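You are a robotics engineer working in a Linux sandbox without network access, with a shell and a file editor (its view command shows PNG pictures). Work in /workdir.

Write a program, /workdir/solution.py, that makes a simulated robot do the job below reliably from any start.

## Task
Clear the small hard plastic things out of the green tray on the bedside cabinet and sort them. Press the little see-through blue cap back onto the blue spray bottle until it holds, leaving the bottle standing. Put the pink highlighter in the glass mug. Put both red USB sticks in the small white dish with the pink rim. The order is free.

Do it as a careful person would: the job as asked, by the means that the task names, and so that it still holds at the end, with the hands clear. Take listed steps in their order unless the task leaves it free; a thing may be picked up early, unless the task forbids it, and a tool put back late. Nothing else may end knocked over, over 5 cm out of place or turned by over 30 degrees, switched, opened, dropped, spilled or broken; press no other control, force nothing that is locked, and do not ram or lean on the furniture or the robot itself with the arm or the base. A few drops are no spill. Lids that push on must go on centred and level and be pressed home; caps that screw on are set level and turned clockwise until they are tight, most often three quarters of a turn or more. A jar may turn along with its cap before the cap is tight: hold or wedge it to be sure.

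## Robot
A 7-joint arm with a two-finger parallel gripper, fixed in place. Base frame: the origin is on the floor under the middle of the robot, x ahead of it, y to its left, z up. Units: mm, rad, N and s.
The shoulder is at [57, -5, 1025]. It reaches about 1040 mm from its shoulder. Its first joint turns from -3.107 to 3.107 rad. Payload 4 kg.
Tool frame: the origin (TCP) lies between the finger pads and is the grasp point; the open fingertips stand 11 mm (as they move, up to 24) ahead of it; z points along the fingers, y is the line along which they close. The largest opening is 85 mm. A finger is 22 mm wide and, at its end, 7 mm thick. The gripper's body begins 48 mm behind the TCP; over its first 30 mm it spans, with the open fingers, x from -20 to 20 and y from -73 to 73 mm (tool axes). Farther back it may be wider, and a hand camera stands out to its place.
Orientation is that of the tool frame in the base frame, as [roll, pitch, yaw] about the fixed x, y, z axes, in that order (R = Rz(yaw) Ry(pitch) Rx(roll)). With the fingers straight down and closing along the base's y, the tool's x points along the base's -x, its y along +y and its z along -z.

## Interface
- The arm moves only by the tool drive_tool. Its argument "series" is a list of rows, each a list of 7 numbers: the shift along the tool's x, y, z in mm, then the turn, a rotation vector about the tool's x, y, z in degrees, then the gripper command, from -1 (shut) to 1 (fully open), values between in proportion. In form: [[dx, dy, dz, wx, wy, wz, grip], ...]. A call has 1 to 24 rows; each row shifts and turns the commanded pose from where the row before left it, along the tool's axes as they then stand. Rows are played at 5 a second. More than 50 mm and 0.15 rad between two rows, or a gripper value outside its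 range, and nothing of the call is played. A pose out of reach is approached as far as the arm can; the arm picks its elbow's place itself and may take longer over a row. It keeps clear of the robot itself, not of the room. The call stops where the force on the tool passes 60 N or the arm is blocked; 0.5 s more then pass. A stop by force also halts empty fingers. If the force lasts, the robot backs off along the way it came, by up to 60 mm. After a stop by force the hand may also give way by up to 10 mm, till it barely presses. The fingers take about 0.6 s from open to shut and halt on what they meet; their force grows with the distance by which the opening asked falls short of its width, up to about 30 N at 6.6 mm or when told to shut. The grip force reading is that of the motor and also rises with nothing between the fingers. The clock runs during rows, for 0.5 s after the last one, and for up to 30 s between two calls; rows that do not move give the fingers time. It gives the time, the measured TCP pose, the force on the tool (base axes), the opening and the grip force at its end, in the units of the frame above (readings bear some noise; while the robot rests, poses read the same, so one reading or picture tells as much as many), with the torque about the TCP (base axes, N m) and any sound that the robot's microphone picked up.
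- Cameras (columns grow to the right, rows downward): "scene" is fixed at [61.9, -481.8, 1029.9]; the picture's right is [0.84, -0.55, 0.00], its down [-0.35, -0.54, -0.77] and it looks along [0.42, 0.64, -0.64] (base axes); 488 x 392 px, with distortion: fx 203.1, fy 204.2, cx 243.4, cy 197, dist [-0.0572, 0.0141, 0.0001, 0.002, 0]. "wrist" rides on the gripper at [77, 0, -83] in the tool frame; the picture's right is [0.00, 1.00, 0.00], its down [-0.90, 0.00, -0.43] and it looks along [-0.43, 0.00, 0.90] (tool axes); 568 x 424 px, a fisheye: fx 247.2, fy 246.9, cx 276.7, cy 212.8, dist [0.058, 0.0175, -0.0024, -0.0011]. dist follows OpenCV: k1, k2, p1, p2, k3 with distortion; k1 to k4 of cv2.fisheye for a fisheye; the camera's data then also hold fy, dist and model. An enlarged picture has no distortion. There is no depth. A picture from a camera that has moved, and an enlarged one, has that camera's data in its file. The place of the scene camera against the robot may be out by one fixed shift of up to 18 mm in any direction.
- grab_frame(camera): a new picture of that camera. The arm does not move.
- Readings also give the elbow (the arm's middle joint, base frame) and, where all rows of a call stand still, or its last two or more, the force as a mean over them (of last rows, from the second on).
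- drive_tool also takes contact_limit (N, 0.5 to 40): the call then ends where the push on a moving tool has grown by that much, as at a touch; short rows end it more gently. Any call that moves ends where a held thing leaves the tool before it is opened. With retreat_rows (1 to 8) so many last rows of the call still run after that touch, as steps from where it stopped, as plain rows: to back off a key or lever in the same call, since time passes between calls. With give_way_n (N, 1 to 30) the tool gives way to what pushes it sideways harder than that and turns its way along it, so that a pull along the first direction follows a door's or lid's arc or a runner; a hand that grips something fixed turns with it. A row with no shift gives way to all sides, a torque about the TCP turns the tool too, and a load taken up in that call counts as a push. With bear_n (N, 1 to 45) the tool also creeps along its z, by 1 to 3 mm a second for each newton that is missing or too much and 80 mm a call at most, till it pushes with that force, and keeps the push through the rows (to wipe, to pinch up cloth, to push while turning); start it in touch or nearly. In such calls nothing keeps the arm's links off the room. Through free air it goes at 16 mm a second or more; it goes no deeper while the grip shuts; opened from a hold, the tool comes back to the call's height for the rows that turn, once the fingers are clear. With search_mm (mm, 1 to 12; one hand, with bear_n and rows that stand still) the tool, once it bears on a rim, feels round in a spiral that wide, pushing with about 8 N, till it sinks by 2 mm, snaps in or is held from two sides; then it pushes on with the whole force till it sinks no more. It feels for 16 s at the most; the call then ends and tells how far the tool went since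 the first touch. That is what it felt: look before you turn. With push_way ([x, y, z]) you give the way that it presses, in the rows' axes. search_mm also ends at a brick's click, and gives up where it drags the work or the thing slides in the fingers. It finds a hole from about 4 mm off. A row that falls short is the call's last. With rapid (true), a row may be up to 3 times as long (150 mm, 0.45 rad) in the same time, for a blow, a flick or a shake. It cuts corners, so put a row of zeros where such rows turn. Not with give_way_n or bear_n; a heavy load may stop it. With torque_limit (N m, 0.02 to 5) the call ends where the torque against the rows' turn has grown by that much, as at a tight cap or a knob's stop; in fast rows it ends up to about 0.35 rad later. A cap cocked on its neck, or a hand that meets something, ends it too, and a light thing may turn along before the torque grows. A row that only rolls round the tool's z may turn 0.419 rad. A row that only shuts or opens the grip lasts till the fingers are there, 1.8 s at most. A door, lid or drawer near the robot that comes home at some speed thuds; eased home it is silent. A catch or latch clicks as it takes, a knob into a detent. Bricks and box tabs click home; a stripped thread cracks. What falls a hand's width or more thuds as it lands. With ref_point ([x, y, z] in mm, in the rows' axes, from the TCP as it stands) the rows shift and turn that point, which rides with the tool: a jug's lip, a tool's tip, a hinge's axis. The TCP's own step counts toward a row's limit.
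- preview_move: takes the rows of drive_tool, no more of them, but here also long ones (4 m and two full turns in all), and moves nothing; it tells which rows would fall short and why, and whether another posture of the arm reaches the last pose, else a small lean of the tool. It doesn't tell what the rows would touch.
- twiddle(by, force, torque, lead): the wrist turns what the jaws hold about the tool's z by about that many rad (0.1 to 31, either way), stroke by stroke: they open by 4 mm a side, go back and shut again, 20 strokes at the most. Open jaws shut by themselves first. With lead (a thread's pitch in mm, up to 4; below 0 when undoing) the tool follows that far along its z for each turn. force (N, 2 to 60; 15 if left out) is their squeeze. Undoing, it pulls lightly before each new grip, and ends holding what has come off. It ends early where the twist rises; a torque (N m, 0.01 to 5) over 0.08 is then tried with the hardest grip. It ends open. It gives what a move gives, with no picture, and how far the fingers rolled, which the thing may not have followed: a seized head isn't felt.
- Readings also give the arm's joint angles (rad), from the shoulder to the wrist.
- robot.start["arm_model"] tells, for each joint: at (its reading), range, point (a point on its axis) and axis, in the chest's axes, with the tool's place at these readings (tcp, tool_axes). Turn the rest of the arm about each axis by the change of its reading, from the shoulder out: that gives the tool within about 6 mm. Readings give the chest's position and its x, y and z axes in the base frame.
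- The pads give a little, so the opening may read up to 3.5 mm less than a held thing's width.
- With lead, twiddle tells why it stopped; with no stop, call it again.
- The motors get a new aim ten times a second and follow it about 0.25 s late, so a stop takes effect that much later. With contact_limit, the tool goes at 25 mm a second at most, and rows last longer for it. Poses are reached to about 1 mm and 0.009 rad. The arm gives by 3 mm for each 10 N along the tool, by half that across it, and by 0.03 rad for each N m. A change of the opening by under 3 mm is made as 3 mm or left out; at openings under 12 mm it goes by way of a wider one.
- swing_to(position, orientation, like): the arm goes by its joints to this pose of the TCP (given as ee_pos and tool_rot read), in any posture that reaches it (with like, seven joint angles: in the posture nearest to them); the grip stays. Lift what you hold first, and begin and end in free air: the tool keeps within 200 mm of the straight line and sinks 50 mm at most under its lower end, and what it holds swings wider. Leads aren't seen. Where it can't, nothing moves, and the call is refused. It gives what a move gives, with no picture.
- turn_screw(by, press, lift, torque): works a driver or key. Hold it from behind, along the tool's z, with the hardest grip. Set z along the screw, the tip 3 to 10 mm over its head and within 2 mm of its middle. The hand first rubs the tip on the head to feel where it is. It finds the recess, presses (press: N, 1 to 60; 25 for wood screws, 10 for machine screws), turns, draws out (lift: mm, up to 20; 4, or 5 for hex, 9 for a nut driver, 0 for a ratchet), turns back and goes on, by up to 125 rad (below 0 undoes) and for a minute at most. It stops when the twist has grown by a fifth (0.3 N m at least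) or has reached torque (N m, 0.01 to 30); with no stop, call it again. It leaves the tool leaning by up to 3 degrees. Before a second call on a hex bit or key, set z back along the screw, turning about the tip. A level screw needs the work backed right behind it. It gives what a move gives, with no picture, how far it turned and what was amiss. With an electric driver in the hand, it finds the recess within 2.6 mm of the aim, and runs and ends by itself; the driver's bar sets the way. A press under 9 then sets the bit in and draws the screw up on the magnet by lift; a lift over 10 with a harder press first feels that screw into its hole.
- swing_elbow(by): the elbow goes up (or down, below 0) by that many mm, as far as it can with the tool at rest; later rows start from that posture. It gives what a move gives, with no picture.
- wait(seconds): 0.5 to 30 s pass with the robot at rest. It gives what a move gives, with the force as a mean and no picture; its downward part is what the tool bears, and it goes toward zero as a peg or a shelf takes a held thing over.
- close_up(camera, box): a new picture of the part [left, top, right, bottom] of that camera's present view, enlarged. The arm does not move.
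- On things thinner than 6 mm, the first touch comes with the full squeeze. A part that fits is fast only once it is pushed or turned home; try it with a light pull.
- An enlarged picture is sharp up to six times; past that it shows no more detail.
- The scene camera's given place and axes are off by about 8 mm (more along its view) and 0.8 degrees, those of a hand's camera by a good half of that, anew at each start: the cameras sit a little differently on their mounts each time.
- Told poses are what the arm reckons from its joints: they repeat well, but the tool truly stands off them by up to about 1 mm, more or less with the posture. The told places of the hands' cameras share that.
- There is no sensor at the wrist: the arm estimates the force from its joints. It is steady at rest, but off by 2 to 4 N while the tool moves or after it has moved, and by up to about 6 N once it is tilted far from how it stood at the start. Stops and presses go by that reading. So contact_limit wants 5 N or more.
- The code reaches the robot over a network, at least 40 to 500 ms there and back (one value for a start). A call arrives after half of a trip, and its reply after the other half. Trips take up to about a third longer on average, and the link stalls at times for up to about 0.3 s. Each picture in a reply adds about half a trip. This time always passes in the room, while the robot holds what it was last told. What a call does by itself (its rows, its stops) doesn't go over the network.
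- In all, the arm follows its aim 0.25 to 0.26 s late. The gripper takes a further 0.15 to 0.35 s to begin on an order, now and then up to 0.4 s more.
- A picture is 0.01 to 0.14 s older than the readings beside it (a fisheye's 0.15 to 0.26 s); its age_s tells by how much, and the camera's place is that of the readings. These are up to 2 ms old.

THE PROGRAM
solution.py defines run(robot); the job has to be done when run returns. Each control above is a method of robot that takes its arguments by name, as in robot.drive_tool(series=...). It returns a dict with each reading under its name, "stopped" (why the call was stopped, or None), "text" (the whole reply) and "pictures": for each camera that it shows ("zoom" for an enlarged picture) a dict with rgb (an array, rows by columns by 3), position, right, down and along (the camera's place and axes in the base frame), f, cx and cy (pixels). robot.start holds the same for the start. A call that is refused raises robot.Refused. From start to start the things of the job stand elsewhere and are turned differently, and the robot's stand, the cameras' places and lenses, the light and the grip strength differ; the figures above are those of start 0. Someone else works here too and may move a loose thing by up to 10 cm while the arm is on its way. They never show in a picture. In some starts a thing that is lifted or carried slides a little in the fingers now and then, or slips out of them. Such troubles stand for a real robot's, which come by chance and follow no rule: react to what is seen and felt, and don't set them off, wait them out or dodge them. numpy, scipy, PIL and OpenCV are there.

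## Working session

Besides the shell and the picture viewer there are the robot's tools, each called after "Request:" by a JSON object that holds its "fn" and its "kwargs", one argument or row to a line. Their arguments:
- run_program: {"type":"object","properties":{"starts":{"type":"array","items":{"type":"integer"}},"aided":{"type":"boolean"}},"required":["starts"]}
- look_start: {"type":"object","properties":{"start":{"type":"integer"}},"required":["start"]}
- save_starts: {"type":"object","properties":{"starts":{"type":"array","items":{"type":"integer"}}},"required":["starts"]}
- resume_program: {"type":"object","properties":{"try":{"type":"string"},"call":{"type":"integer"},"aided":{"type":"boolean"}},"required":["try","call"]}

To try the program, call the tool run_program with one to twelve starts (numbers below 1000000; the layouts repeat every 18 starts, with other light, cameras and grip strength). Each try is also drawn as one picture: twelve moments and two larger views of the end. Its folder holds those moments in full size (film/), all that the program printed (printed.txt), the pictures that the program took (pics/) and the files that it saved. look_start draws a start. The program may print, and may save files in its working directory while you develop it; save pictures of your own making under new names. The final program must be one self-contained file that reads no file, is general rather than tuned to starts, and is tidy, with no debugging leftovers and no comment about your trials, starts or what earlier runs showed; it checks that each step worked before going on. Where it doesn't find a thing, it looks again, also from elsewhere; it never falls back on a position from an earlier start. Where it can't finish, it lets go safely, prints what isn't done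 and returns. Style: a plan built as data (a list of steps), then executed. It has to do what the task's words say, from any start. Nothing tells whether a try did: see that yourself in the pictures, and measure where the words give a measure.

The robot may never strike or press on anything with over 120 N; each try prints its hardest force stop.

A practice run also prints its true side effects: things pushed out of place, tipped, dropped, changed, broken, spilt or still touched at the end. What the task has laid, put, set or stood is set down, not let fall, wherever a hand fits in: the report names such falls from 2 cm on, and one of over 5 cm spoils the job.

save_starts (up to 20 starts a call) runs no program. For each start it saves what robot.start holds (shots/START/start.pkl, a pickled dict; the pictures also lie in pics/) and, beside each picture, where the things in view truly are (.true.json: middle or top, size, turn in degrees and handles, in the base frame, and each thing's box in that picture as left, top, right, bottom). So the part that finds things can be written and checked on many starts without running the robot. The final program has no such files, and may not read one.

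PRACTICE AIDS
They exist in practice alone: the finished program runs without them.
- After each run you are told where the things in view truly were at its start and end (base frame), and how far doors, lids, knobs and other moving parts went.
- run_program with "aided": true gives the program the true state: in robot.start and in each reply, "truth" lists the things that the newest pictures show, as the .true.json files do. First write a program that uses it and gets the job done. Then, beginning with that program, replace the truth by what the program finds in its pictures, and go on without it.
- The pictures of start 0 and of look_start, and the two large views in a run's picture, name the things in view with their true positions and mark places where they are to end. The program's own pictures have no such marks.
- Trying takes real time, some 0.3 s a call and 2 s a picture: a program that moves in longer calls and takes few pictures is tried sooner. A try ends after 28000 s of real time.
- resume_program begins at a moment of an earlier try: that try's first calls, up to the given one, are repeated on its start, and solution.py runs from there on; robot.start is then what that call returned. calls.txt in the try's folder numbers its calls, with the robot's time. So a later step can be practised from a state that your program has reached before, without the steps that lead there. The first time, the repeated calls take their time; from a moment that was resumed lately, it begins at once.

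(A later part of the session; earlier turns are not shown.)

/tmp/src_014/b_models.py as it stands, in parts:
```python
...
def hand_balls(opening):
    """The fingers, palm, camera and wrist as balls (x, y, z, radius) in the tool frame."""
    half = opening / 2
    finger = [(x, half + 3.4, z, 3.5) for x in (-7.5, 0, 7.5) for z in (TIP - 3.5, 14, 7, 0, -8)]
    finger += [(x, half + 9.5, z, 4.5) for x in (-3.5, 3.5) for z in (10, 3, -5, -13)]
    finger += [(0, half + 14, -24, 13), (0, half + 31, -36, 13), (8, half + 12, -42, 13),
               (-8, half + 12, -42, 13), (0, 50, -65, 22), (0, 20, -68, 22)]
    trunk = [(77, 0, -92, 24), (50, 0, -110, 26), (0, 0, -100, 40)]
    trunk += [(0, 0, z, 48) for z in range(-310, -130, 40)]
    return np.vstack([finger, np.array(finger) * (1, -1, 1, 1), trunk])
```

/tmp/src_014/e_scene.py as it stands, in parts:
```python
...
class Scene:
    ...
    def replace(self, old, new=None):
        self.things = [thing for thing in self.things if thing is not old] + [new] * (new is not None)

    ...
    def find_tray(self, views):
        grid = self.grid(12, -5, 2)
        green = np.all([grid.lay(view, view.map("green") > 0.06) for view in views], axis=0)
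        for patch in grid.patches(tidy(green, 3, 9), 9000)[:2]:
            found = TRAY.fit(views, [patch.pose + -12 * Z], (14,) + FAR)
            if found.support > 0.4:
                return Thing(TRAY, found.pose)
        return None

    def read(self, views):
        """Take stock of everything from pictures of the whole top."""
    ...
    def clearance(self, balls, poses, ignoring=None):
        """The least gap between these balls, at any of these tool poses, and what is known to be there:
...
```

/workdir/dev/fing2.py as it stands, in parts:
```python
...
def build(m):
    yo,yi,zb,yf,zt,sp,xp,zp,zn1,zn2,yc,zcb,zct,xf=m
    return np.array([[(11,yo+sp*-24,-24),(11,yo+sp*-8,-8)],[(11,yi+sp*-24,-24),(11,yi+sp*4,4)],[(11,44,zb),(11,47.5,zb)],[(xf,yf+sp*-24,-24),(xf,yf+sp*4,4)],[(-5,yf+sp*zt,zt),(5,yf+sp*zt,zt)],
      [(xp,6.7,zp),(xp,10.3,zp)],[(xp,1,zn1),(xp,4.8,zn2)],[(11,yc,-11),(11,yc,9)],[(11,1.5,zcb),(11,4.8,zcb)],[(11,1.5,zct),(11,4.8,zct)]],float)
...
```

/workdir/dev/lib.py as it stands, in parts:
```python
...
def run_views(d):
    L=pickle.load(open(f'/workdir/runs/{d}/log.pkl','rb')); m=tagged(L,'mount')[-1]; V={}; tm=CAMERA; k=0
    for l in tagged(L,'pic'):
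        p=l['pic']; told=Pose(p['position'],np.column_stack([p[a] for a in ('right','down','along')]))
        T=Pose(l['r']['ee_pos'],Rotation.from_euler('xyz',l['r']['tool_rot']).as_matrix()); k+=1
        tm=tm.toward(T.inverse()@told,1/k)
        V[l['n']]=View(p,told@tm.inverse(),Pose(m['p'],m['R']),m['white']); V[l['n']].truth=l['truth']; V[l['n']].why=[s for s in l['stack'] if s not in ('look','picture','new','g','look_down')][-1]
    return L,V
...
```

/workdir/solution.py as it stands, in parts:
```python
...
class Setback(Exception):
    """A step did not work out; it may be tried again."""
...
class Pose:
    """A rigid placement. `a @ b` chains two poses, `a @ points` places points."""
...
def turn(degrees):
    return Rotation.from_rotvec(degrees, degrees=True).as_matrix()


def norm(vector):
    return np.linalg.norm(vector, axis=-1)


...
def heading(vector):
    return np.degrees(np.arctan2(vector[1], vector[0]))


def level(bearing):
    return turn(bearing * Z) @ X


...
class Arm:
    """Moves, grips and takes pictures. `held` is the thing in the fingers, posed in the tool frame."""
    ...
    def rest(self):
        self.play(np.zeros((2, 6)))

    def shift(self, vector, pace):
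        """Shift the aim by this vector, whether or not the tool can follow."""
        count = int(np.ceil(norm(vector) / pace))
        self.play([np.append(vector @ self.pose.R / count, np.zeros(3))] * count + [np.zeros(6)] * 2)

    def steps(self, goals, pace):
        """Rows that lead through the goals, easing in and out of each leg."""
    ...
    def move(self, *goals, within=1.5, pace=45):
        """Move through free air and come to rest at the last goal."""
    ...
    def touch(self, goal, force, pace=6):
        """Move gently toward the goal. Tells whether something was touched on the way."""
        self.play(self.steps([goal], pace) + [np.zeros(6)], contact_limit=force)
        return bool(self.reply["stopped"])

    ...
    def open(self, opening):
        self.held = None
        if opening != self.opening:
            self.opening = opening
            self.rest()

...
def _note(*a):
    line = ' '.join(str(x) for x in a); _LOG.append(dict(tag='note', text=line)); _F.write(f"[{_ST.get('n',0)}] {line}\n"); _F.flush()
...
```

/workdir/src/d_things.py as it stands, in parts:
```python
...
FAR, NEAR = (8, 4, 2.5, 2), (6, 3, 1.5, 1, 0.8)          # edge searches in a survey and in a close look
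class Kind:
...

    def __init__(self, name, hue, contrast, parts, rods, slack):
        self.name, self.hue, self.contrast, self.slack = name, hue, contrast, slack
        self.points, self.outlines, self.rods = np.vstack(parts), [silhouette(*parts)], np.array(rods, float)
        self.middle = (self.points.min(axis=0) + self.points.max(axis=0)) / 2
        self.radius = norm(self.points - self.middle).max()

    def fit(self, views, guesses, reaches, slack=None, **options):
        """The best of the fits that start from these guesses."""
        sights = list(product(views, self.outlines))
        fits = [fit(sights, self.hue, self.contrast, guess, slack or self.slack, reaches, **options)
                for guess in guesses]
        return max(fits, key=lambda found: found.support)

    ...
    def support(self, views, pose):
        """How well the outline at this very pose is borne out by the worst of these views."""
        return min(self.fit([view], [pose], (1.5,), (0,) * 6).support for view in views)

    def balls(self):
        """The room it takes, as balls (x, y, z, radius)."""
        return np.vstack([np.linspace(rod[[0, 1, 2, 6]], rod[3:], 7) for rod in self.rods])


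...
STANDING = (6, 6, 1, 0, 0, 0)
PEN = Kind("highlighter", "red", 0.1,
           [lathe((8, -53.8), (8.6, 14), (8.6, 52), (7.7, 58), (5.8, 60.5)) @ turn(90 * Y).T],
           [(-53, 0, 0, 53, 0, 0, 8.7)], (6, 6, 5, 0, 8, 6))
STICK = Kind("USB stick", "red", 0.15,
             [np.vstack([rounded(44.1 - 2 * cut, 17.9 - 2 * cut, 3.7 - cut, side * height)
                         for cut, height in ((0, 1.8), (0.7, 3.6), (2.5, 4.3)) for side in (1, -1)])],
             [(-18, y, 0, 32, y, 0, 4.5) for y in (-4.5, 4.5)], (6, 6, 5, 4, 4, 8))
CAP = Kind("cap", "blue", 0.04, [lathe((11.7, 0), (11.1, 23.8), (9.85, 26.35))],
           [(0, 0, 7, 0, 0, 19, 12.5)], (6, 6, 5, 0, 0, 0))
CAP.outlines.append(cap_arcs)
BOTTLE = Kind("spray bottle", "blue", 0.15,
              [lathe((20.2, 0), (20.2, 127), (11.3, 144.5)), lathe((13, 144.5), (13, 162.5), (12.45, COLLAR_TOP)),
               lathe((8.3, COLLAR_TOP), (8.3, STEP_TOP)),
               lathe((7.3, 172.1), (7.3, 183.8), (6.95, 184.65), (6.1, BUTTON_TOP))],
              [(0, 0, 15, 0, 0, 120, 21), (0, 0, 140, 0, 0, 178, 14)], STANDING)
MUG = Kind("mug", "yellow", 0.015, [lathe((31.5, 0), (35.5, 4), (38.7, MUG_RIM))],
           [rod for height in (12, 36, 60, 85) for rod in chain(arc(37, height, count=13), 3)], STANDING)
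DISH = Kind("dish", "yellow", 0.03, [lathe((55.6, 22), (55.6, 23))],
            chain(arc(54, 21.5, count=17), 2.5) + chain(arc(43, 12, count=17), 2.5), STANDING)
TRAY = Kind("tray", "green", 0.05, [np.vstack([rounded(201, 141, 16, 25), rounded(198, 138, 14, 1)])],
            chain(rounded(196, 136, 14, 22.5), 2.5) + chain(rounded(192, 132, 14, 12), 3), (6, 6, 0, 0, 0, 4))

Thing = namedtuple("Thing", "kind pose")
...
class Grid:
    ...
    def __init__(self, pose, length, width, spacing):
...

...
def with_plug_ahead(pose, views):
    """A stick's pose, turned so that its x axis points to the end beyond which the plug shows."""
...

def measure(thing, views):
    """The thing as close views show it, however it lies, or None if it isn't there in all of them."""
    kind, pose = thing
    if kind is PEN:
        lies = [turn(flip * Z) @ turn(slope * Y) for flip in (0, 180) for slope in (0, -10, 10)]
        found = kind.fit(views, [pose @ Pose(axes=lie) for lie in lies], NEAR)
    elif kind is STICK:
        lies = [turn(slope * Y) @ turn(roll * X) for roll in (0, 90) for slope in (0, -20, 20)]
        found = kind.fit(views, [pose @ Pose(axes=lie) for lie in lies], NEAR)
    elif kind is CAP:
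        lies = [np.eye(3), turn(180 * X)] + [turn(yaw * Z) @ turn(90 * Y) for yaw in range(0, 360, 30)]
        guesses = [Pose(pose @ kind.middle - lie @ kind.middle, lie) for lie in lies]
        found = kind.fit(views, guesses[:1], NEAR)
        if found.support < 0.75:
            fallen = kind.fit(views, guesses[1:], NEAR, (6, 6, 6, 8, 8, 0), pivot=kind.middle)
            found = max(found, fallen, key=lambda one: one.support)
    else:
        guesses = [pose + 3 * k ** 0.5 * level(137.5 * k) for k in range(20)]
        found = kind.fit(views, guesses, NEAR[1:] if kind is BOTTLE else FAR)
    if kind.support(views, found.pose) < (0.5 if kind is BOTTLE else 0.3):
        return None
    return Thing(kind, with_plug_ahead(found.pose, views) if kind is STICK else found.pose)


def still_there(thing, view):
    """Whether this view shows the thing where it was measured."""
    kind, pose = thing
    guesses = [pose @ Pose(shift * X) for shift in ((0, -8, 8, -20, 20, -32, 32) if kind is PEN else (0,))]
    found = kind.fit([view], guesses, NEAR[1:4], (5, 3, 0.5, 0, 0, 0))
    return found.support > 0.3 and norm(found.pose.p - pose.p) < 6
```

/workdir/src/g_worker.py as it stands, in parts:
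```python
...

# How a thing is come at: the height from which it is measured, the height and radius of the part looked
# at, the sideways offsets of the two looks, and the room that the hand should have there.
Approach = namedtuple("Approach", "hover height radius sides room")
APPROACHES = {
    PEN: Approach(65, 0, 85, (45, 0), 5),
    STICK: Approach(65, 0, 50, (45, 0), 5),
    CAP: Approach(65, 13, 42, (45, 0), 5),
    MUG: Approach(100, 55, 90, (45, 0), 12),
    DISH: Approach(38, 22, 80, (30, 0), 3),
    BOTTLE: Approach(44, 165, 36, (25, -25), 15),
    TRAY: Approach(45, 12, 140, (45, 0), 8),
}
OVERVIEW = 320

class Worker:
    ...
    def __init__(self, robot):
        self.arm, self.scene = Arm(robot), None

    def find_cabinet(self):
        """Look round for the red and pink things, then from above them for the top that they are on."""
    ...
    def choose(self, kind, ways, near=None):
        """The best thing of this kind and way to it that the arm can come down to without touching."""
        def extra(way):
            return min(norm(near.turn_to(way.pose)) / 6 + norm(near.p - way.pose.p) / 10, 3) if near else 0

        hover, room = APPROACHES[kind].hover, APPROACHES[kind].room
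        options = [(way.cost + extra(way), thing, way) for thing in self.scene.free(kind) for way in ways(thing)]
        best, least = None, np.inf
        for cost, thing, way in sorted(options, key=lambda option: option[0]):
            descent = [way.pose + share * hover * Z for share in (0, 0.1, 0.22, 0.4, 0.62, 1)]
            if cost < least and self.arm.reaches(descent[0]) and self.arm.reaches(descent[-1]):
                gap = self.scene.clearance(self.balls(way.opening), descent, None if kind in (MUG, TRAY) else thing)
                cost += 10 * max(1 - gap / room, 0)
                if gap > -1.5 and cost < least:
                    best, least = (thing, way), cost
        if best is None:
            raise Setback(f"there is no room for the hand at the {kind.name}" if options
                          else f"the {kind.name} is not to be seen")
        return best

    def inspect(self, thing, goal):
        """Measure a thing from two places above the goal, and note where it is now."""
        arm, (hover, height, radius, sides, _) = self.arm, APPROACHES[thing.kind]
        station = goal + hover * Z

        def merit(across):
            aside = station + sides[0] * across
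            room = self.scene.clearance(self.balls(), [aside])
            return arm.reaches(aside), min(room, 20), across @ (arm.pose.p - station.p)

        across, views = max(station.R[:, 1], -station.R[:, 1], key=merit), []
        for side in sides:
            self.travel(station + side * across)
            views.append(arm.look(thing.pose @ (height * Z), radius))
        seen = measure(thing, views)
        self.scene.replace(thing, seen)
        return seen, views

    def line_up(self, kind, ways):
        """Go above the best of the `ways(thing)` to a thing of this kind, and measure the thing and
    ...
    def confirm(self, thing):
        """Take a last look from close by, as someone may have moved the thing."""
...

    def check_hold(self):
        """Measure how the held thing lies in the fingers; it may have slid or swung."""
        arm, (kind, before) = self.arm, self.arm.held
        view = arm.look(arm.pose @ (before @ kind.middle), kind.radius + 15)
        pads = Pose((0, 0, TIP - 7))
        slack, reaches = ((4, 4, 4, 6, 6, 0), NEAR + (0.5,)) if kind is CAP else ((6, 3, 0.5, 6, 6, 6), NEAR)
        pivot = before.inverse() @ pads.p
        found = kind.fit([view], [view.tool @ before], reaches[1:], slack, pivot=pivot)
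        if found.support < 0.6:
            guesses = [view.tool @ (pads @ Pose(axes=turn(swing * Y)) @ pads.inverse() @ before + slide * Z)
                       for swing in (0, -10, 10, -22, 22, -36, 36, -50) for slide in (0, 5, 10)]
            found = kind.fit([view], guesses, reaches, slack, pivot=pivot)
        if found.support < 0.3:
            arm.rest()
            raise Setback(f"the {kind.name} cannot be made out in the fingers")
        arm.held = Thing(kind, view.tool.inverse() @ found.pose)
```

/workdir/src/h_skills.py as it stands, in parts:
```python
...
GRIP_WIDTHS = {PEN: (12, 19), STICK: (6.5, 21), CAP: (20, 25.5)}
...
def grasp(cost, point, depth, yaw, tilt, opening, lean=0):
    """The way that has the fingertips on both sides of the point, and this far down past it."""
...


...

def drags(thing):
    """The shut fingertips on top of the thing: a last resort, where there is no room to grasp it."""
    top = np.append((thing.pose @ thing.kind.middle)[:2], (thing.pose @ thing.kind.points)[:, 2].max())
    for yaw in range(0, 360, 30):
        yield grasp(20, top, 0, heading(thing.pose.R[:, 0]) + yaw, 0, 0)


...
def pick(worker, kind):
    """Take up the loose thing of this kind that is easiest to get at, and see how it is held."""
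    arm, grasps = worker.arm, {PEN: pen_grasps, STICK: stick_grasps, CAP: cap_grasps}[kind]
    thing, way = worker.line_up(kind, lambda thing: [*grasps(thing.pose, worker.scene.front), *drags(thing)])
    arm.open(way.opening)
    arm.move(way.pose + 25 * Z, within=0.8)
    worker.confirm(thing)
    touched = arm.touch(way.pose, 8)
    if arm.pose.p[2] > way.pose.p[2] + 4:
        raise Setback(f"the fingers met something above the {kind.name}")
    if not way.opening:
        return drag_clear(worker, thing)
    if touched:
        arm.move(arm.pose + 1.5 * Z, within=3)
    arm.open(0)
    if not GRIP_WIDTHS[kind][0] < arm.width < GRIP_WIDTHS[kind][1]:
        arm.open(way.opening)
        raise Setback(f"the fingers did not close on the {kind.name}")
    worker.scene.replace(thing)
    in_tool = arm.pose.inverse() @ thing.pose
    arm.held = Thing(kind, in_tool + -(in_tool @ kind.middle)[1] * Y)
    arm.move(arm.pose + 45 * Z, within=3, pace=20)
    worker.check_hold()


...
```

View /tmp/a.png

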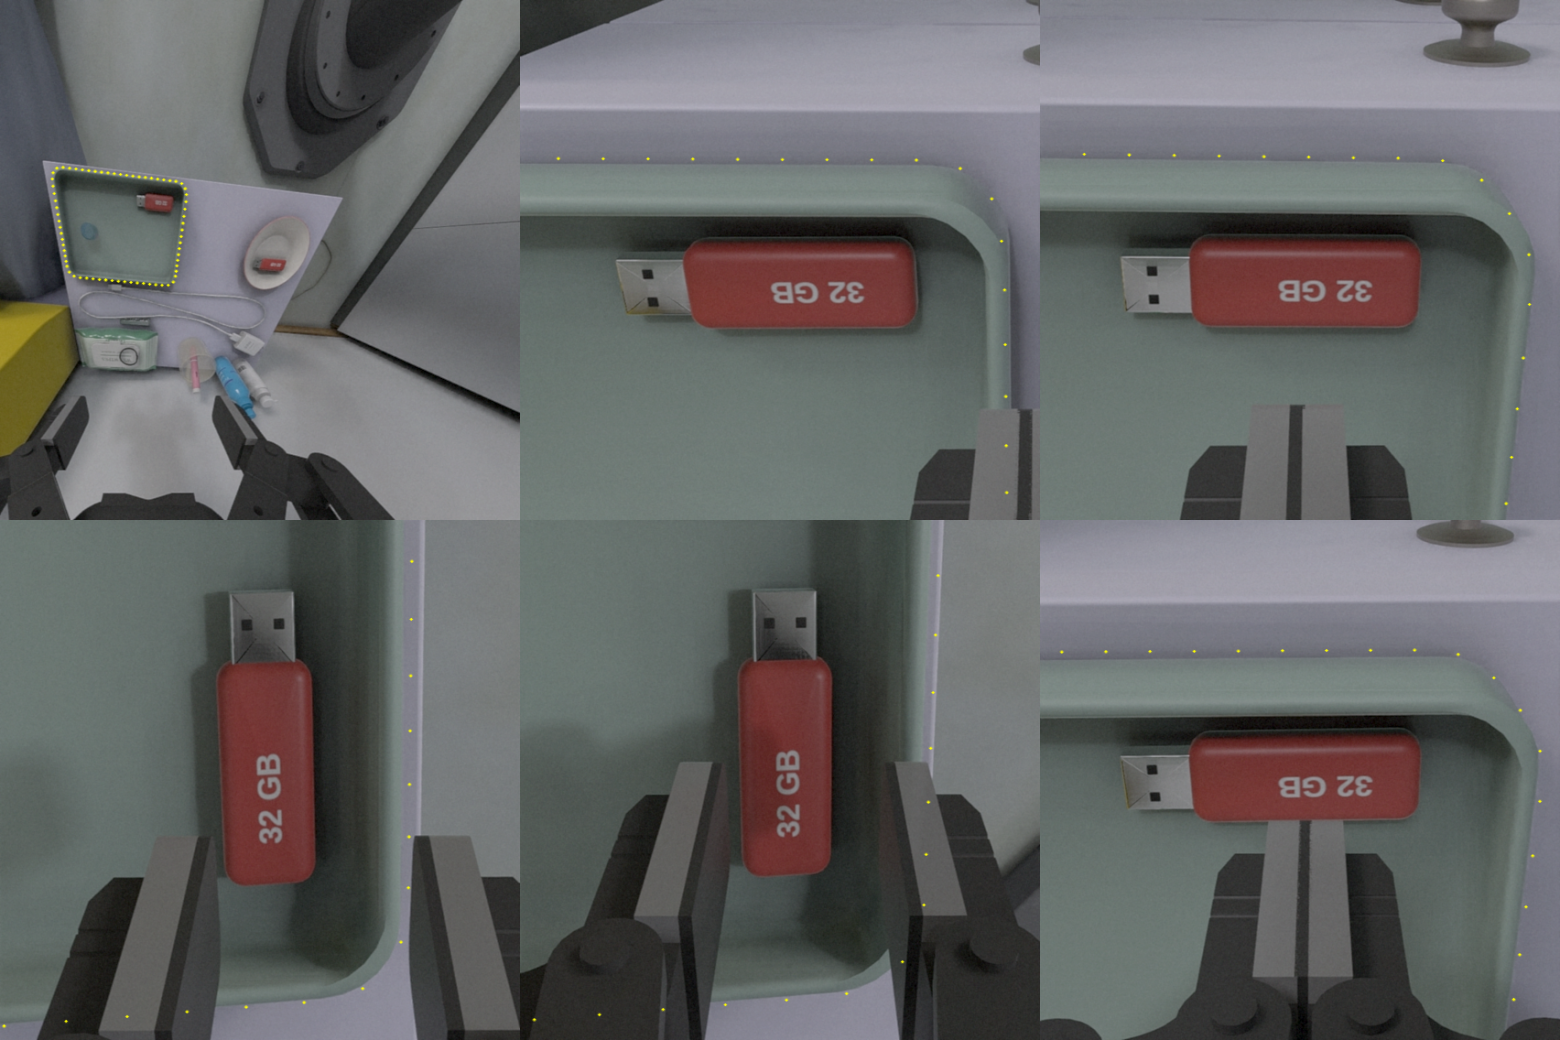

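```bash
cd /workdir; python3 - <<'E'
def sub(f,a,b):
    s=open(f).read(); assert s.count(a)==1,(f,a,s.count(a)); open(f,'w').write(s.replace(a,b))
s=open('src/d_things.py').read()
a=s.index('def measure('); b=s.index('def still_there(')
s=s[:a]+'''def measure_loose(thing, views):
    """Fit a loose thing as it lies as a rule, unless it fits clearly better leaning or fallen over."""
    kind, pose = thing
    if kind is PEN:
        usual = [turn(flip * Z) for flip in (0, 180)]
        odd = [lie @ turn(slope * Y) for lie in usual for slope in (-10, 10)]
    elif kind is STICK:
        usual = [np.eye(3)]
        odd = [turn(slope * Y) @ turn(roll * X) for roll in (0, 90) for slope in (0, -20, 20)]
    else:
        usual = [np.eye(3)]
        odd = [turn(180 * X)] + [turn(yaw * Z) @ turn(90 * Y) for yaw in range(0, 360, 30)]
    frame = Pose(pose @ kind.middle, turn(heading(pose.R[:, 0]) * Z))
    plain, other = (kind.fit(views, [frame @ Pose(-lie @ kind.middle, lie) for lie in lies], NEAR, slack, kind.middle)
                    for lies, slack in ((usual, (6, 6, 5, 0, 0, 8)), (odd, (6, 6, 6, 8, 8, 8))))
    return other if other.support > plain.support + 0.07 else plain


def measure(thing, views):
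    """The thing as close views show it, or None if it isn't there in all of them."""
    kind, pose = thing
    if kind in (PEN, STICK, CAP):
        found = measure_loose(thing, views)
    else:
        spiral = [pose + 3 * k ** 0.5 * level(137.5 * k) for k in range(20)]
        found = kind.fit(views, spiral, NEAR[1:] if kind is BOTTLE else FAR, STANDING)
    if kind.support(views, found.pose) < (0.5 if kind is BOTTLE else 0.3):
        return None
    return Thing(kind, with_plug_ahead(found.pose, views) if kind is STICK else found.pose)


'''+s[b:]
s=s.replace('''    def __init__(self, name, hue, contrast, parts, rods, slack):
        self.name, self.hue, self.contrast, self.slack = name, hue, contrast, slack
''','''    def __init__(self, name, hue, contrast, parts, rods):
        self.name, self.hue, self.contrast = name, hue, contrast
''')
s=s.replace('''    def fit(self, views, guesses, reaches, slack=None, **options):''','''    def fit(self, views, guesses, reaches, slack, pivot=np.zeros(3)):''')
s=s.replace('''        fits = [fit(sights, self.hue, self.contrast, guess, slack or self.slack, reaches, **options)
                for guess in guesses]
''','''        fits = [fit(sights, self.hue, self.contrast, guess, slack, reaches, pivot) for guess in guesses]
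''')
for t in (', (6, 6, 5, 0, 8, 6))',', (6, 6, 5, 4, 4, 8))',', (6, 6, 5, 0, 0, 0))',', (6, 6, 0, 0, 0, 4))'):
    assert s.count(t)==1,t; s=s.replace(t,')')
s=s.replace('14)], STANDING)','14)])').replace('3)], STANDING)','3)])').replace('2.5), STANDING)','2.5))')
open('src/d_things.py','w').write(s)
sub('src/e_scene.py','(14,) + FAR)','(14,) + FAR, (6, 6, 0, 0, 0, 4))')
sub('src/b_models.py','''    finger += [(x, half + 9.5, z, 4.5) for x in (-3.5, 3.5) for z in (10, 3, -5, -13)]
''','''    finger += [(x, half + min(9.5, 17 - 0.7 * z), z, 4.5) for x in (-3.5, 3.5) for z in (16, 10, 3, -5, -13)]
''')
s=open('src/g_worker.py').read()
a=s.index('# How a thing is come at'); b=s.index('OVERVIEW =')
s=s[:a]+'''# How a thing is come at: the height from which it is measured, the height and radius of the part looked
# at, the sideways offsets of the two looks, and the room that the hand must and should have there.
Approach = namedtuple("Approach", "hover height radius sides least room")
APPROACHES = {
    PEN: Approach(65, 0, 85, (45, 0), 1, 5),
    STICK: Approach(65, 0, 50, (45, 0), 1, 5),
    CAP: Approach(65, 13, 42, (45, 0), 1, 5),
    MUG: Approach(100, 55, 90, (45, 0), 0, 12),
    DISH: Approach(38, 22, 80, (30, 0), -1.5, 3),
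    BOTTLE: Approach(44, 165, 36, (25, -25), 0, 15),
    TRAY: Approach(45, 12, 140, (45, 0), 0, 8),
}
'''+s[b:]
s=s.replace('''        hover, room = APPROACHES[kind].hover, APPROACHES[kind].room
''','''        hover, *_, least, room = APPROACHES[kind]
''').replace('best, least = None, np.inf','best, lowest = None, np.inf').replace('cost < least and self','cost < lowest and self').replace('if gap > -1.5 and cost < least:','if gap > least and cost < lowest:').replace('best, least = (thing, way), cost','best, lowest = (thing, way), cost')
s=s.replace('(hover, height, radius, sides, _) =','(hover, height, radius, sides, *_) =').replace('reaches[1:], slack, pivot=pivot)','reaches[1:], slack, pivot)').replace('guesses, reaches, slack, pivot=pivot)','guesses, reaches, slack, pivot)')
s=s.replace('''        self.arm, self.scene = Arm(robot), None
''','''        self.arm, self.scene = Arm(robot), None
        self.tight_spots = []       # where a grasp has failed
''')
open('src/g_worker.py','w').write(s)
s=open('src/h_skills.py').read()
a=s.index('def drags('); b=s.index('    worker.scene.replace(thing)\n    in_tool')
s=s[:a]+'''def drags(thing, cost):
    """The shut fingertips on top of the thing."""
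    top = np.append((thing.pose @ thing.kind.middle)[:2], (thing.pose @ thing.kind.points)[:, 2].max())
    for yaw in range(0, 360, 30):
        yield grasp(cost, top, 0, heading(thing.pose.R[:, 0]) + yaw, 0, 0)


def drag_clear(worker, thing, way):
    """With the fingertips lightly on it, slide the thing to where it has more room."""
    arm, scene = worker.arm, worker.scene

    def room(shift):
        moved = thing.pose + shift
        return scene.clearance(thing.kind.balls(), [moved], thing) - norm(moved.p - scene.top.p) / 10

    print(f"The {thing.kind.name} lies too tight to be grasped and is slid aside.")
    arm.touch(way.pose + -8 * Z, 5, pace=3)
    arm.shift(-2 * Z, 1)
    arm.shift(max((24 * level(bearing) for bearing in range(0, 360, 15)), key=room), 3)
    arm.shift(40 * Z, 10)


def pick(worker, kind):
    """Take up the loose thing of this kind that is easiest to get at, and see how it is held.
    Where there is no room for that, only make room."""
    arm, grasps = worker.arm, {PEN: pen_grasps, STICK: stick_grasps, CAP: cap_grasps}[kind]

    def ways(thing):
        tight = any(norm(thing.pose.p - spot) < 8 for spot in worker.tight_spots)
        return [*grasps(thing.pose, worker.scene.front), *drags(thing, -5 if tight else 30)]

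    thing, way = worker.line_up(kind, ways)
    arm.open(way.opening)
    arm.move(way.pose + 25 * Z, within=0.8)
    worker.confirm(thing)
    if not way.opening:
        worker.tight_spots.clear()
        return drag_clear(worker, thing, way)
    if arm.touch(way.pose, 8):
        if arm.pose.p[2] > way.pose.p[2] + 4:
            worker.tight_spots.append(thing.pose.p)
            raise Setback(f"the fingers met something above the {kind.name}")
        arm.move(arm.pose + 1.5 * Z, within=3)
    arm.open(0)
    if not GRIP_WIDTHS[kind][0] < arm.width < GRIP_WIDTHS[kind][1]:
        arm.open(way.opening)
        raise Setback(f"the fingers did not close on the {kind.name}")
'''+s[b:]
open('src/h_skills.py','w').write(s)
E
cat > dev/drop.py <<'E'

# ======== development: let go of things on the way, to practise recovery
_DROPS = {}
_play = Arm.play
def _dropping(self, steps, **options):
    rng = _DROPS.setdefault('rng', np.random.default_rng(int(abs(self.lens['f']) * 1000 + self.lens['cx'] * 77) + SEED))
    kind = self.held and self.held.kind
    if kind and not options and len(steps) > 5 and _DROPS.get(kind, 0) < BUDGET.get(kind.name, 0) and rng.random() < 0.6:
        _DROPS[kind] = _DROPS.get(kind, 0) + 1
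        k = int(rng.integers(2, max(3, len(steps) * SHARE)))
        held, self.held = self.held, None
        _play(self, steps[:k]); _note('DROP', kind.name, self.pose.p)
        self.opening = 45; self.rest(); self.opening = 0; self.rest(); self.held = held
        return _play(self, [np.zeros(6)] * 2)
    return _play(self, steps, **options)
Arm.play = _dropping
E
cat > dev/mkdrop.sh <<'E'
cd /workdir; dev/build.sh; echo "$1" >> solution.py; cat dev/drop.py >> solution.py
E
bash dev/mkdrop.sh "SEED=1; SHARE=0.8; BUDGET={'highlighter':1,'USB stick':2,'cap':1}"
python3 - <<'E'
import sys; sys.path.insert(0,'/workdir/dev')
from lib import *
import re,time
for run in ('020_start14','020_start13','014_start6'):
    L,V=run_views(run)
    for m in re.finditer(r'\[(\d+)\] inspect (USB stick|highlighter|cap) \(array\(\[([^\]]*)\]\).*yaw ([-\d.]+)',open(f'/workdir/runs/{run}/notes.txt').read()):
        n=int(m[1]); kind={k.name:k for k in (PEN,STICK,CAP)}[m[2]]; vs=[V[k] for k in [k for k in V if k<=n][-2:]]
        t0=time.time(); f=measure_loose(Thing(kind,Pose(np.array(eval(m[3]))+(2,-2,1),turn((float(m[4])+2)*Z))),vs)
        print(run,n,m[2],f.pose.p,f.pose.R[2],'%.2f'%f.support,'%.1fs'%(time.time()-t0))
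E
```

```text
1342 solution.py
020_start14 24 highlighter [662.94 -25.51 485.6 ] [0. 0. 1.] 0.92 0.2s
020_start14 57 USB stick [652.95 -58.09 480.7 ] [0. 0. 1.] 0.86 0.2s
020_start14 76 USB stick [679.87  -3.17 480.19] [ 0. -0.  1.] 0.85 0.2s
020_start14 105 USB stick [604.06 -33.73 482.12] [ 0.02 -0.32  0.95] 0.97 0.2s
020_start14 110 USB stick [604.71 -33.71 481.97] [0.03 0.19 0.98] 0.94 0.2s
020_start14 125 USB stick [605.16 -34.3  481.57] [ 0.03 -0.3   0.95] 0.95 0.2s
020_start14 141 USB stick [604.78 -34.37 482.41] [ 0.03 -0.33  0.94] 0.96 0.2s
020_start14 146 USB stick [605.54 -34.15 480.87] [0.01 0.01 1.  ] 0.98 0.2s
020_start14 161 USB stick [605.47 -34.68 482.28] [ 0.03 -0.29  0.96] 0.96 0.2s
020_start14 166 USB stick [606.24 -34.7  482.  ] [0.03 0.19 0.98] 0.96 0.2s
020_start14 182 cap [719.04 -82.39 477.29] [ 0. -0.  1.] 0.83 0.6s
020_start14 227 USB stick [607.07 -33.73 482.17] [-0. -0.  1.] 0.99 0.2s
020_start14 232 USB stick [606.4  -35.01 480.69] [0. 0. 1.] 0.94 0.2s
020_start14 237 USB stick [605.81 -34.79 480.4 ] [0.05 0.   1.  ] 0.91 0.2s
020_start14 256 USB stick [630.21 -34.47 480.08] [0. 0. 1.] 0.89 0.2s
020_start13 24 highlighter [661.44 -24.59 484.94] [ 0. -0.  1.] 0.90 0.2s
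020_start13 54 USB stick [680.79  -4.91 481.16] [0. 0. 1.] 0.96 0.2s
020_start13 87 USB stick [653.8  -59.66 481.77] [0. 0. 1.] 0.91 0.2s
020_start13 116 cap [718.42 -80.63 476.41] [ 0. -0.  1.] 0.80 0.6s
014_start6 24 highlighter [ 696.57 -131.31  484.46] [0. 0. 1.] 0.92 0.3s
014_start6 52 USB stick [ 714.66 -109.3   480.88] [ 0. -0.  1.] 0.85 0.3s
014_start6 71 USB stick [ 687.7  -164.49  479.86] [-0.  0.  1.] 0.95 0.3s
014_start6 98 USB stick [707.46 -79.04 480.56] [-0.  0.  1.] 0.99 0.3s
014_start6 111 USB stick [707.71 -79.1  480.35] [-0.  0.  1.] 0.99 0.3s
014_start6 124 USB stick [707.65 -79.04 480.25] [-0.  0.  1.] 0.99 0.3s
014_start6 138 USB stick [707.35 -78.86 479.89] [-0.  0.  1.] 0.97 0.4s
014_start6 150 cap [ 751.62 -186.73  475.86] [-0.  0.  1.] 0.89 1.1s
014_start6 185 USB stick [707.83 -79.1  480.87] [-0.    0.07  1.  ] 0.97 0.4s
014_start6 189 USB stick [707.51 -79.04 479.57] [0. 0. 1.] 0.82 0.4s
```

```bash
cd /workdir; python3 - <<'E'
def sub(f,a,b):
    s=open(f).read(); assert s.count(a)==1,(f,a,s.count(a)); open(f,'w').write(s.replace(a,b))
sub('src/d_things.py','''    plain, other = (kind.fit(views, [frame @ Pose(-lie @ kind.middle, lie) for lie in lies], NEAR, slack, kind.middle)
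                    for lies, slack in ((usual, (6, 6, 5, 0, 0, 8)), (odd, (6, 6, 6, 8, 8, 8))))
''','''    usual, odd = ([frame @ Pose(-lie @ kind.middle, lie) for lie in lies] for lies in (usual, odd))
    plain = kind.fit(views, usual, NEAR, (6, 6, 5, 0, 0, 8), kind.middle)
    other = kind.fit(views, odd, NEAR, (6, 6, 6, 8 * (kind is CAP), 8, 8), kind.middle)
''')
E
bash dev/mkdrop.sh "SEED=1; SHARE=0.8; BUDGET={'highlighter':1,'USB stick':2,'cap':1}"
```

```text
1343 solution.py
```

Request:
{"fn": "run_program", "kwargs": {
  "starts": [20,21,22,23],
  "aided": true
}}

```text
start 20: the program ran to its end; ended at 834 s after 427 calls; force stops 0; side effects: usb stick was let fall 4 cm into its place; picture: runs/021_start20/film.png
truly, at the start (base frame, mm): blue spray bottle middle [674.0, 245.0, 555.0], turned 55.0 degrees; highlighter middle [661.0, -95.0, 484.0], turned -45.0 degrees; glass mug middle [727.0, 176.0, 516.0], turned 45.0 degrees; usb stick middle [658.0, -134.0, 480.0], turned -45.0 degrees; trinket dish middle [432.0, 86.0, 484.0], turned -50.0 degrees; usb stick middle [685.0, -79.0, 480.0], turned -45.0 degrees; blue spray button middle [674.0, 245.0, 650.0], slid to -0.0 (shut 0.0, open 5.0); lotion pump middle [638.0, 286.0, 613.0], slid to -0.0 (shut 0.0, open 6.0); bedside wide usb plug middle [612.0, 198.0, 486.0], turned -155.0 degrees; bedside charging cable middle [682.0, 55.0, 474.0]; small tray middle [679.0, -113.0, 484.0], turned -45.0 degrees; bedside charger middle [593.0, 239.0, 485.0], turned -155.0 degrees; lotion pump bottle middle [638.0, 285.0, 537.0], turned -115.0 degrees
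truly, at the end (base frame, mm): blue spray bottle middle [674.0, 246.0, 555.0], turned 55.0 degrees; highlighter middle [727.0, 172.0, 537.0], turned -142.0 degrees; glass mug middle [727.0, 176.0, 516.0], turned 45.0 degrees; usb stick middle [437.0, 93.0, 484.0], turned -19.0 degrees; trinket dish middle [435.0, 100.0, 484.0], turned -47.0 degrees; usb stick middle [441.0, 111.0, 484.0], turned -19.0 degrees; spray cap middle [674.0, 246.0, 649.0], turned -45.0 degrees; blue spray button middle [674.0, 246.0, 650.0], slid to -0.0 (shut 0.0, open 5.0); hair tie middle [822.0, 53.0, 532.0]; wipes lid middle [843.0, 34.0, 528.0], turned to -0.0 degrees (shut 0.0, open 150.0); clipper lever middle [772.0, 16.0, 480.0], turned to -0.0 degrees (shut 0.0, open 40.0); bedside charging cable middle [682.0, 55.0, 474.0]; nail clipper middle [772.0, 16.0, 476.0], turned -42.0 degrees; bedside phone plug middle [751.0, -62.0, 475.0], turned 45.0 degrees; wet wipes pack middle [844.0, 35.0, 499.0], turned -43.0 degrees; small tray middle [679.0, -113.0, 484.0], turned -45.0 degrees
truly, parts that move: blue spray button slides from 0 (shut) to 5 (open) mm: -0 at the start, -0 to -0 on the way, -0 at the end; lotion pump slides from 0 (shut) to 6 (open) mm: -0 at the start, -0 to -0 on the way, -0 at the end; clipper lever turns from 0 (shut) to 40 (open) degrees: -0 at the start, -0 to -0 on the way, -0 at the end; wipes lid turns from 0 (shut) to 150 (open) degrees: -0 at the start, -0 to -0 on the way, -0 at the end; upper inner bedside drawer slides from 0 (shut) to 226 (open) mm: 0 at the start, 0 to 0 on the way, 0 at the end; bedside socket switch turns from -5 (shut) to 5 (open) degrees: 5 at the start, 5 to 5 on the way, 5 at the end
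Setback: the highlighter slipped out of the fingers.
Setback: the highlighter slipped out of the fingers.
Setback: the highlighter slipped out of the fingers.
Setback: the highlighter slipped out of the fingers.
Setback: the USB stick slipped out of the fingers.
Setback: there is no room for the hand at the USB stick.
Setback: there is no room for the hand at the USB stick.
Setback: there is no room for the hand at the USB stick.
Setback: there is no room for the hand at the USB stick.
Setback: the cap slipped out of the fingers.
Setback: the USB stick slipped out of the fingers.
Setback: the dish is no longer where it was.
Setback: the dish is no longer where it was.
Setback: the dish is no longer where it was.
All done.

start 21: the program ran to its end; ended at 853 s after 382 calls; force stops 0; side effects: blue spray/cap tipped; usb stick was let fall 3 cm into its place; picture: runs/021_start21/film.png
truly, at the start (base frame, mm): blue spray bottle middle [710.0, 280.0, 555.0], turned 55.0 degrees; highlighter middle [697.0, -60.0, 484.0], turned -45.0 degrees; glass mug middle [763.0, 211.0, 516.0], turned 45.0 degrees; usb stick middle [693.0, -99.0, 480.0], turned -45.0 degrees; trinket dish middle [528.0, 124.0, 484.0], turned 157.0 degrees; usb stick middle [720.0, -44.0, 480.0], turned -45.0 degrees; small tray middle [714.0, -78.0, 484.0], turned -45.0 degrees; spray cap middle [753.0, -117.0, 489.0], turned -45.0 degrees; blue spray button middle [710.0, 280.0, 650.0], slid to -0.0 (shut 0.0, open 5.0)
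truly, at the end (base frame, mm): blue spray bottle middle [710.0, 280.0, 555.0], turned 55.0 degrees; highlighter middle [759.0, 208.0, 536.0], turned -132.0 degrees; glass mug middle [763.0, 211.0, 516.0], turned 45.0 degrees; usb stick middle [529.0, 129.0, 484.0], turned -22.0 degrees; trinket dish middle [529.0, 127.0, 484.0], turned 155.0 degrees; usb stick middle [521.0, 111.0, 488.0], turned 160.0 degrees; blue spray button middle [710.0, 280.0, 650.0], slid to -0.0 (shut 0.0, open 5.0); lotion pump middle [673.0, 321.0, 613.0], slid to -0.0 (shut 0.0, open 6.0); bedside charging cable middle [717.0, 90.0, 474.0]; bedside wide usb plug middle [648.0, 233.0, 486.0], turned -155.0 degrees; lotion pump bottle middle [674.0, 320.0, 537.0], turned -115.0 degrees; hair tie middle [857.0, 88.0, 532.0]; bedside charger middle [629.0, 274.0, 485.0], turned -155.0 degrees; wipes lid middle [878.0, 69.0, 528.0], turned to -0.0 degrees (shut 0.0, open 150.0); clipper lever middle [807.0, 51.0, 480.0], turned to -0.0 degrees (shut 0.0, open 40.0); nail clipper middle [808.0, 51.0, 476.0], turned -42.0 degrees
truly, parts that move: blue spray button slides from 0 (shut) to 5 (open) mm: -0 at the start, -0 to -0 on the way, -0 at the end; lotion pump slides from 0 (shut) to 6 (open) mm: -0 at the start, -0 to -0 on the way, -0 at the end; clipper lever turns from 0 (shut) to 40 (open) degrees: -0 at the start, -0 to -0 on the way, -0 at the end; wipes lid turns from 0 (shut) to 150 (open) degrees: -0 at the start, -0 to -0 on the way, -0 at the end; upper inner bedside drawer slides from 0 (shut) to 226 (open) mm: 0 at the start, 0 to 0 on the way, 0 at the end
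Setback: the highlighter slipped out of the fingers.
Setback: the USB stick slipped out of the fingers.
Setback: the USB stick slipped out of the fingers.
Setback: the dish is no longer where it was.
Setback: the dish is no longer where it was.
Setback: the cap slipped out of the fingers.
Setback: there is no room for the hand at the cap.
Setback: there is no room for the hand at the cap.
Setback: there is no room for the hand at the cap.
Setback: there is no room for the hand at the cap.
Setback: there is no room for the hand at the cap.
Setback: there is no room for the hand at the cap.
Setback: there is no room for the hand at the cap.
Setback: there is no room for the hand at the cap.
Setback: there is no room for the hand at the cap.
Setback: there is no room for the hand at the cap.
Setback: there is no room for the hand at the cap.
Not achieved: the cap is fast on the standing bottle.

start 22: the program ran to its end; ended at 468 s after 246 calls; force stops 0; side effects: usb stick was let fall 3 cm into its place; picture: runs/021_start22/film.png
truly, at the start (base frame, mm): blue spray bottle middle [639.0, 280.0, 555.0], turned 55.0 degrees; highlighter middle [626.0, -60.0, 484.0], turned -45.0 degrees; glass mug middle [692.0, 211.0, 516.0], turned 45.0 degrees; usb stick middle [622.0, -99.0, 480.0], turned -45.0 degrees; trinket dish middle [421.0, 141.0, 484.0], turned 148.0 degrees; usb stick middle [649.0, -44.0, 480.0], turned -45.0 degrees; blue spray button middle [639.0, 280.0, 650.0], slid to -0.0 (shut 0.0, open 5.0); lotion pump middle [602.0, 321.0, 613.0], slid to -0.0 (shut 0.0, open 6.0); lotion pump bottle middle [603.0, 321.0, 537.0], turned -115.0 degrees; bedside wide usb plug middle [577.0, 233.0, 486.0], turned -155.0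 degrees; bedside socket switch middle [444.0, 493.0, 1046.0], turned to 5.0 degrees (shut -5.0, open 5.0); bedside charging cable middle [647.0, 90.0, 474.0]; bedside charger middle [558.0, 274.0, 485.0], turned -155.0 degrees; hair tie middle [786.0, 89.0, 532.0]
truly, at the end (base frame, mm): blue spray bottle middle [639.0, 280.0, 555.0], turned 55.0 degrees; highlighter middle [688.0, 207.0, 535.0], turned -139.0 degrees; glass mug middle [692.0, 211.0, 516.0], turned 45.0 degrees; usb stick middle [436.0, 153.0, 487.0], turned -48.0 degrees; trinket dish middle [421.0, 143.0, 484.0], turned 147.0 degrees; usb stick middle [416.0, 138.0, 484.0], turned -49.0 degrees; spray cap middle [639.0, 280.0, 649.0], turned -31.0 degrees; blue spray button middle [639.0, 280.0, 650.0], slid to -0.0 (shut 0.0, open 5.0); lotion pump middle [602.0, 321.0, 613.0], slid to -0.0 (shut 0.0, open 6.0); lotion pump bottle middle [603.0, 321.0, 537.0], turned -115.0 degrees; bedside charger middle [558.0, 274.0, 485.0], turned -155.0 degrees; bedside wide usb plug middle [577.0, 233.0, 486.0], turned -155.0 degrees; hair tie crimp middle [772.0, 102.0, 532.0], turned -44.0 degrees; bedside charging cable middle [647.0, 90.0, 474.0]; hair tie middle [786.0, 89.0, 532.0]; wipes lid middle [808.0, 70.0, 528.0], turned to -0.0 degrees (shut 0.0, open 150.0)
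truly, parts that move: blue spray button slides from 0 (shut) to 5 (open) mm: -0 at the start, -0 to -0 on the way, -0 at the end; lotion pump slides from 0 (shut) to 6 (open) mm: -0 at the start, -0 to -0 on the way, -0 at the end; bedside socket switch turns from -5 (shut) to 5 (open) degrees: 5 at the start, 5 to 5 on the way, 5 at the end; clipper lever turns from 0 (shut) to 40 (open) degrees: -0 at the start, -0 to -0 on the way, -0 at the end; wipes lid turns from 0 (shut) to 150 (open) degrees: -0 at the start, -0 to -0 on the way, -0 at the end; upper inner bedside drawer slides from 0 (shut) to 226 (open) mm: 0 at the start, 0 to 0 on the way, 0 at the end
Setback: the highlighter slipped out of the fingers.
Setback: the USB stick is no longer where it was.
Setback: the USB stick slipped out of the fingers.
The USB stick lies too tight to be grasped and is slid aside.
Setback: the USB stick slipped out of the fingers.
Setback: the cap slipped out of the fingers.
All done.

start 23: the program ran to its end; ended at 494 s after 245 calls; force stops 0; side effects: usb stick was let fall 4 cm into its place; picture: runs/021_start23/film.png
truly, at the start (base frame, mm): blue spray bottle middle [639.0, 210.0, 555.0], turned 55.0 degrees; highlighter middle [626.0, -131.0, 484.0], turned -45.0 degrees; glass mug middle [692.0, 141.0, 516.0], turned 45.0 degrees; usb stick middle [622.0, -169.0, 480.0], turned -45.0 degrees; trinket dish middle [448.0, 24.0, 484.0], turned -94.0 degrees; usb stick middle [649.0, -114.0, 480.0], turned -45.0 degrees; spray cap middle [682.0, -187.0, 489.0], turned -45.0 degrees; small tray middle [644.0, -148.0, 484.0], turned -45.0 degrees
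truly, at the end (base frame, mm): blue spray bottle middle [639.0, 211.0, 555.0], turned 55.0 degrees; highlighter middle [689.0, 137.0, 536.0], turned -134.0 degrees; glass mug middle [692.0, 141.0, 516.0], turned 45.0 degrees; usb stick middle [444.0, 22.0, 484.0], turned -4.0 degrees; trinket dish middle [447.0, 28.0, 484.0], turned -95.0 degrees; usb stick middle [446.0, 41.0, 484.0], turned 178.0 degrees; spray cap middle [639.0, 211.0, 649.0], turned -50.0 degrees; blue spray button middle [639.0, 211.0, 650.0], slid to -0.0 (shut 0.0, open 5.0); lotion pump middle [602.0, 250.0, 613.0], slid to -0.0 (shut 0.0, open 6.0); lotion pump bottle middle [603.0, 250.0, 537.0], turned -115.0 degrees; bedside charger middle [558.0, 203.0, 485.0], turned -155.0 degrees; bedside wide usb plug middle [577.0, 162.0, 486.0], turned -155.0 degrees; hair tie crimp middle [772.0, 31.0, 532.0], turned -44.0 degrees; bedside charging cable middle [647.0, 19.0, 474.0]; hair tie middle [786.0, 18.0, 532.0]; wipes lid middle [808.0, -1.0, 528.0], turned to -0.0 degrees (shut 0.0, open 150.0)
truly, parts that move: blue spray button slides from 0 (shut) to 5 (open) mm: -0 at the start, -0 to -0 on the way, -0 at the end; lotion pump slides from 0 (shut) to 6 (open) mm: -0 at the start, -0 to -0 on the way, -0 at the end; bedside socket switch turns from -5 (shut) to 5 (open) degrees: 5 at the start, 5 to 5 on the way, 5 at the end; clipper lever turns from 0 (shut) to 40 (open) degrees: -0 at the start, -0 to -0 on the way, -0 at the end; wipes lid turns from 0 (shut) to 150 (open) degrees: -0 at the start, -0 to -0 on the way, -0 at the end; upper inner bedside drawer slides from 0 (shut) to 226 (open) mm: 0 at the start, 0 to 0 on the way, 0 at the end
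Setback: the highlighter slipped out of the fingers.
Setback: the USB stick slipped out of the fingers.
Setback: the USB stick slipped out of the fingers.
Setback: the cap slipped out of the fingers.
All done.
```

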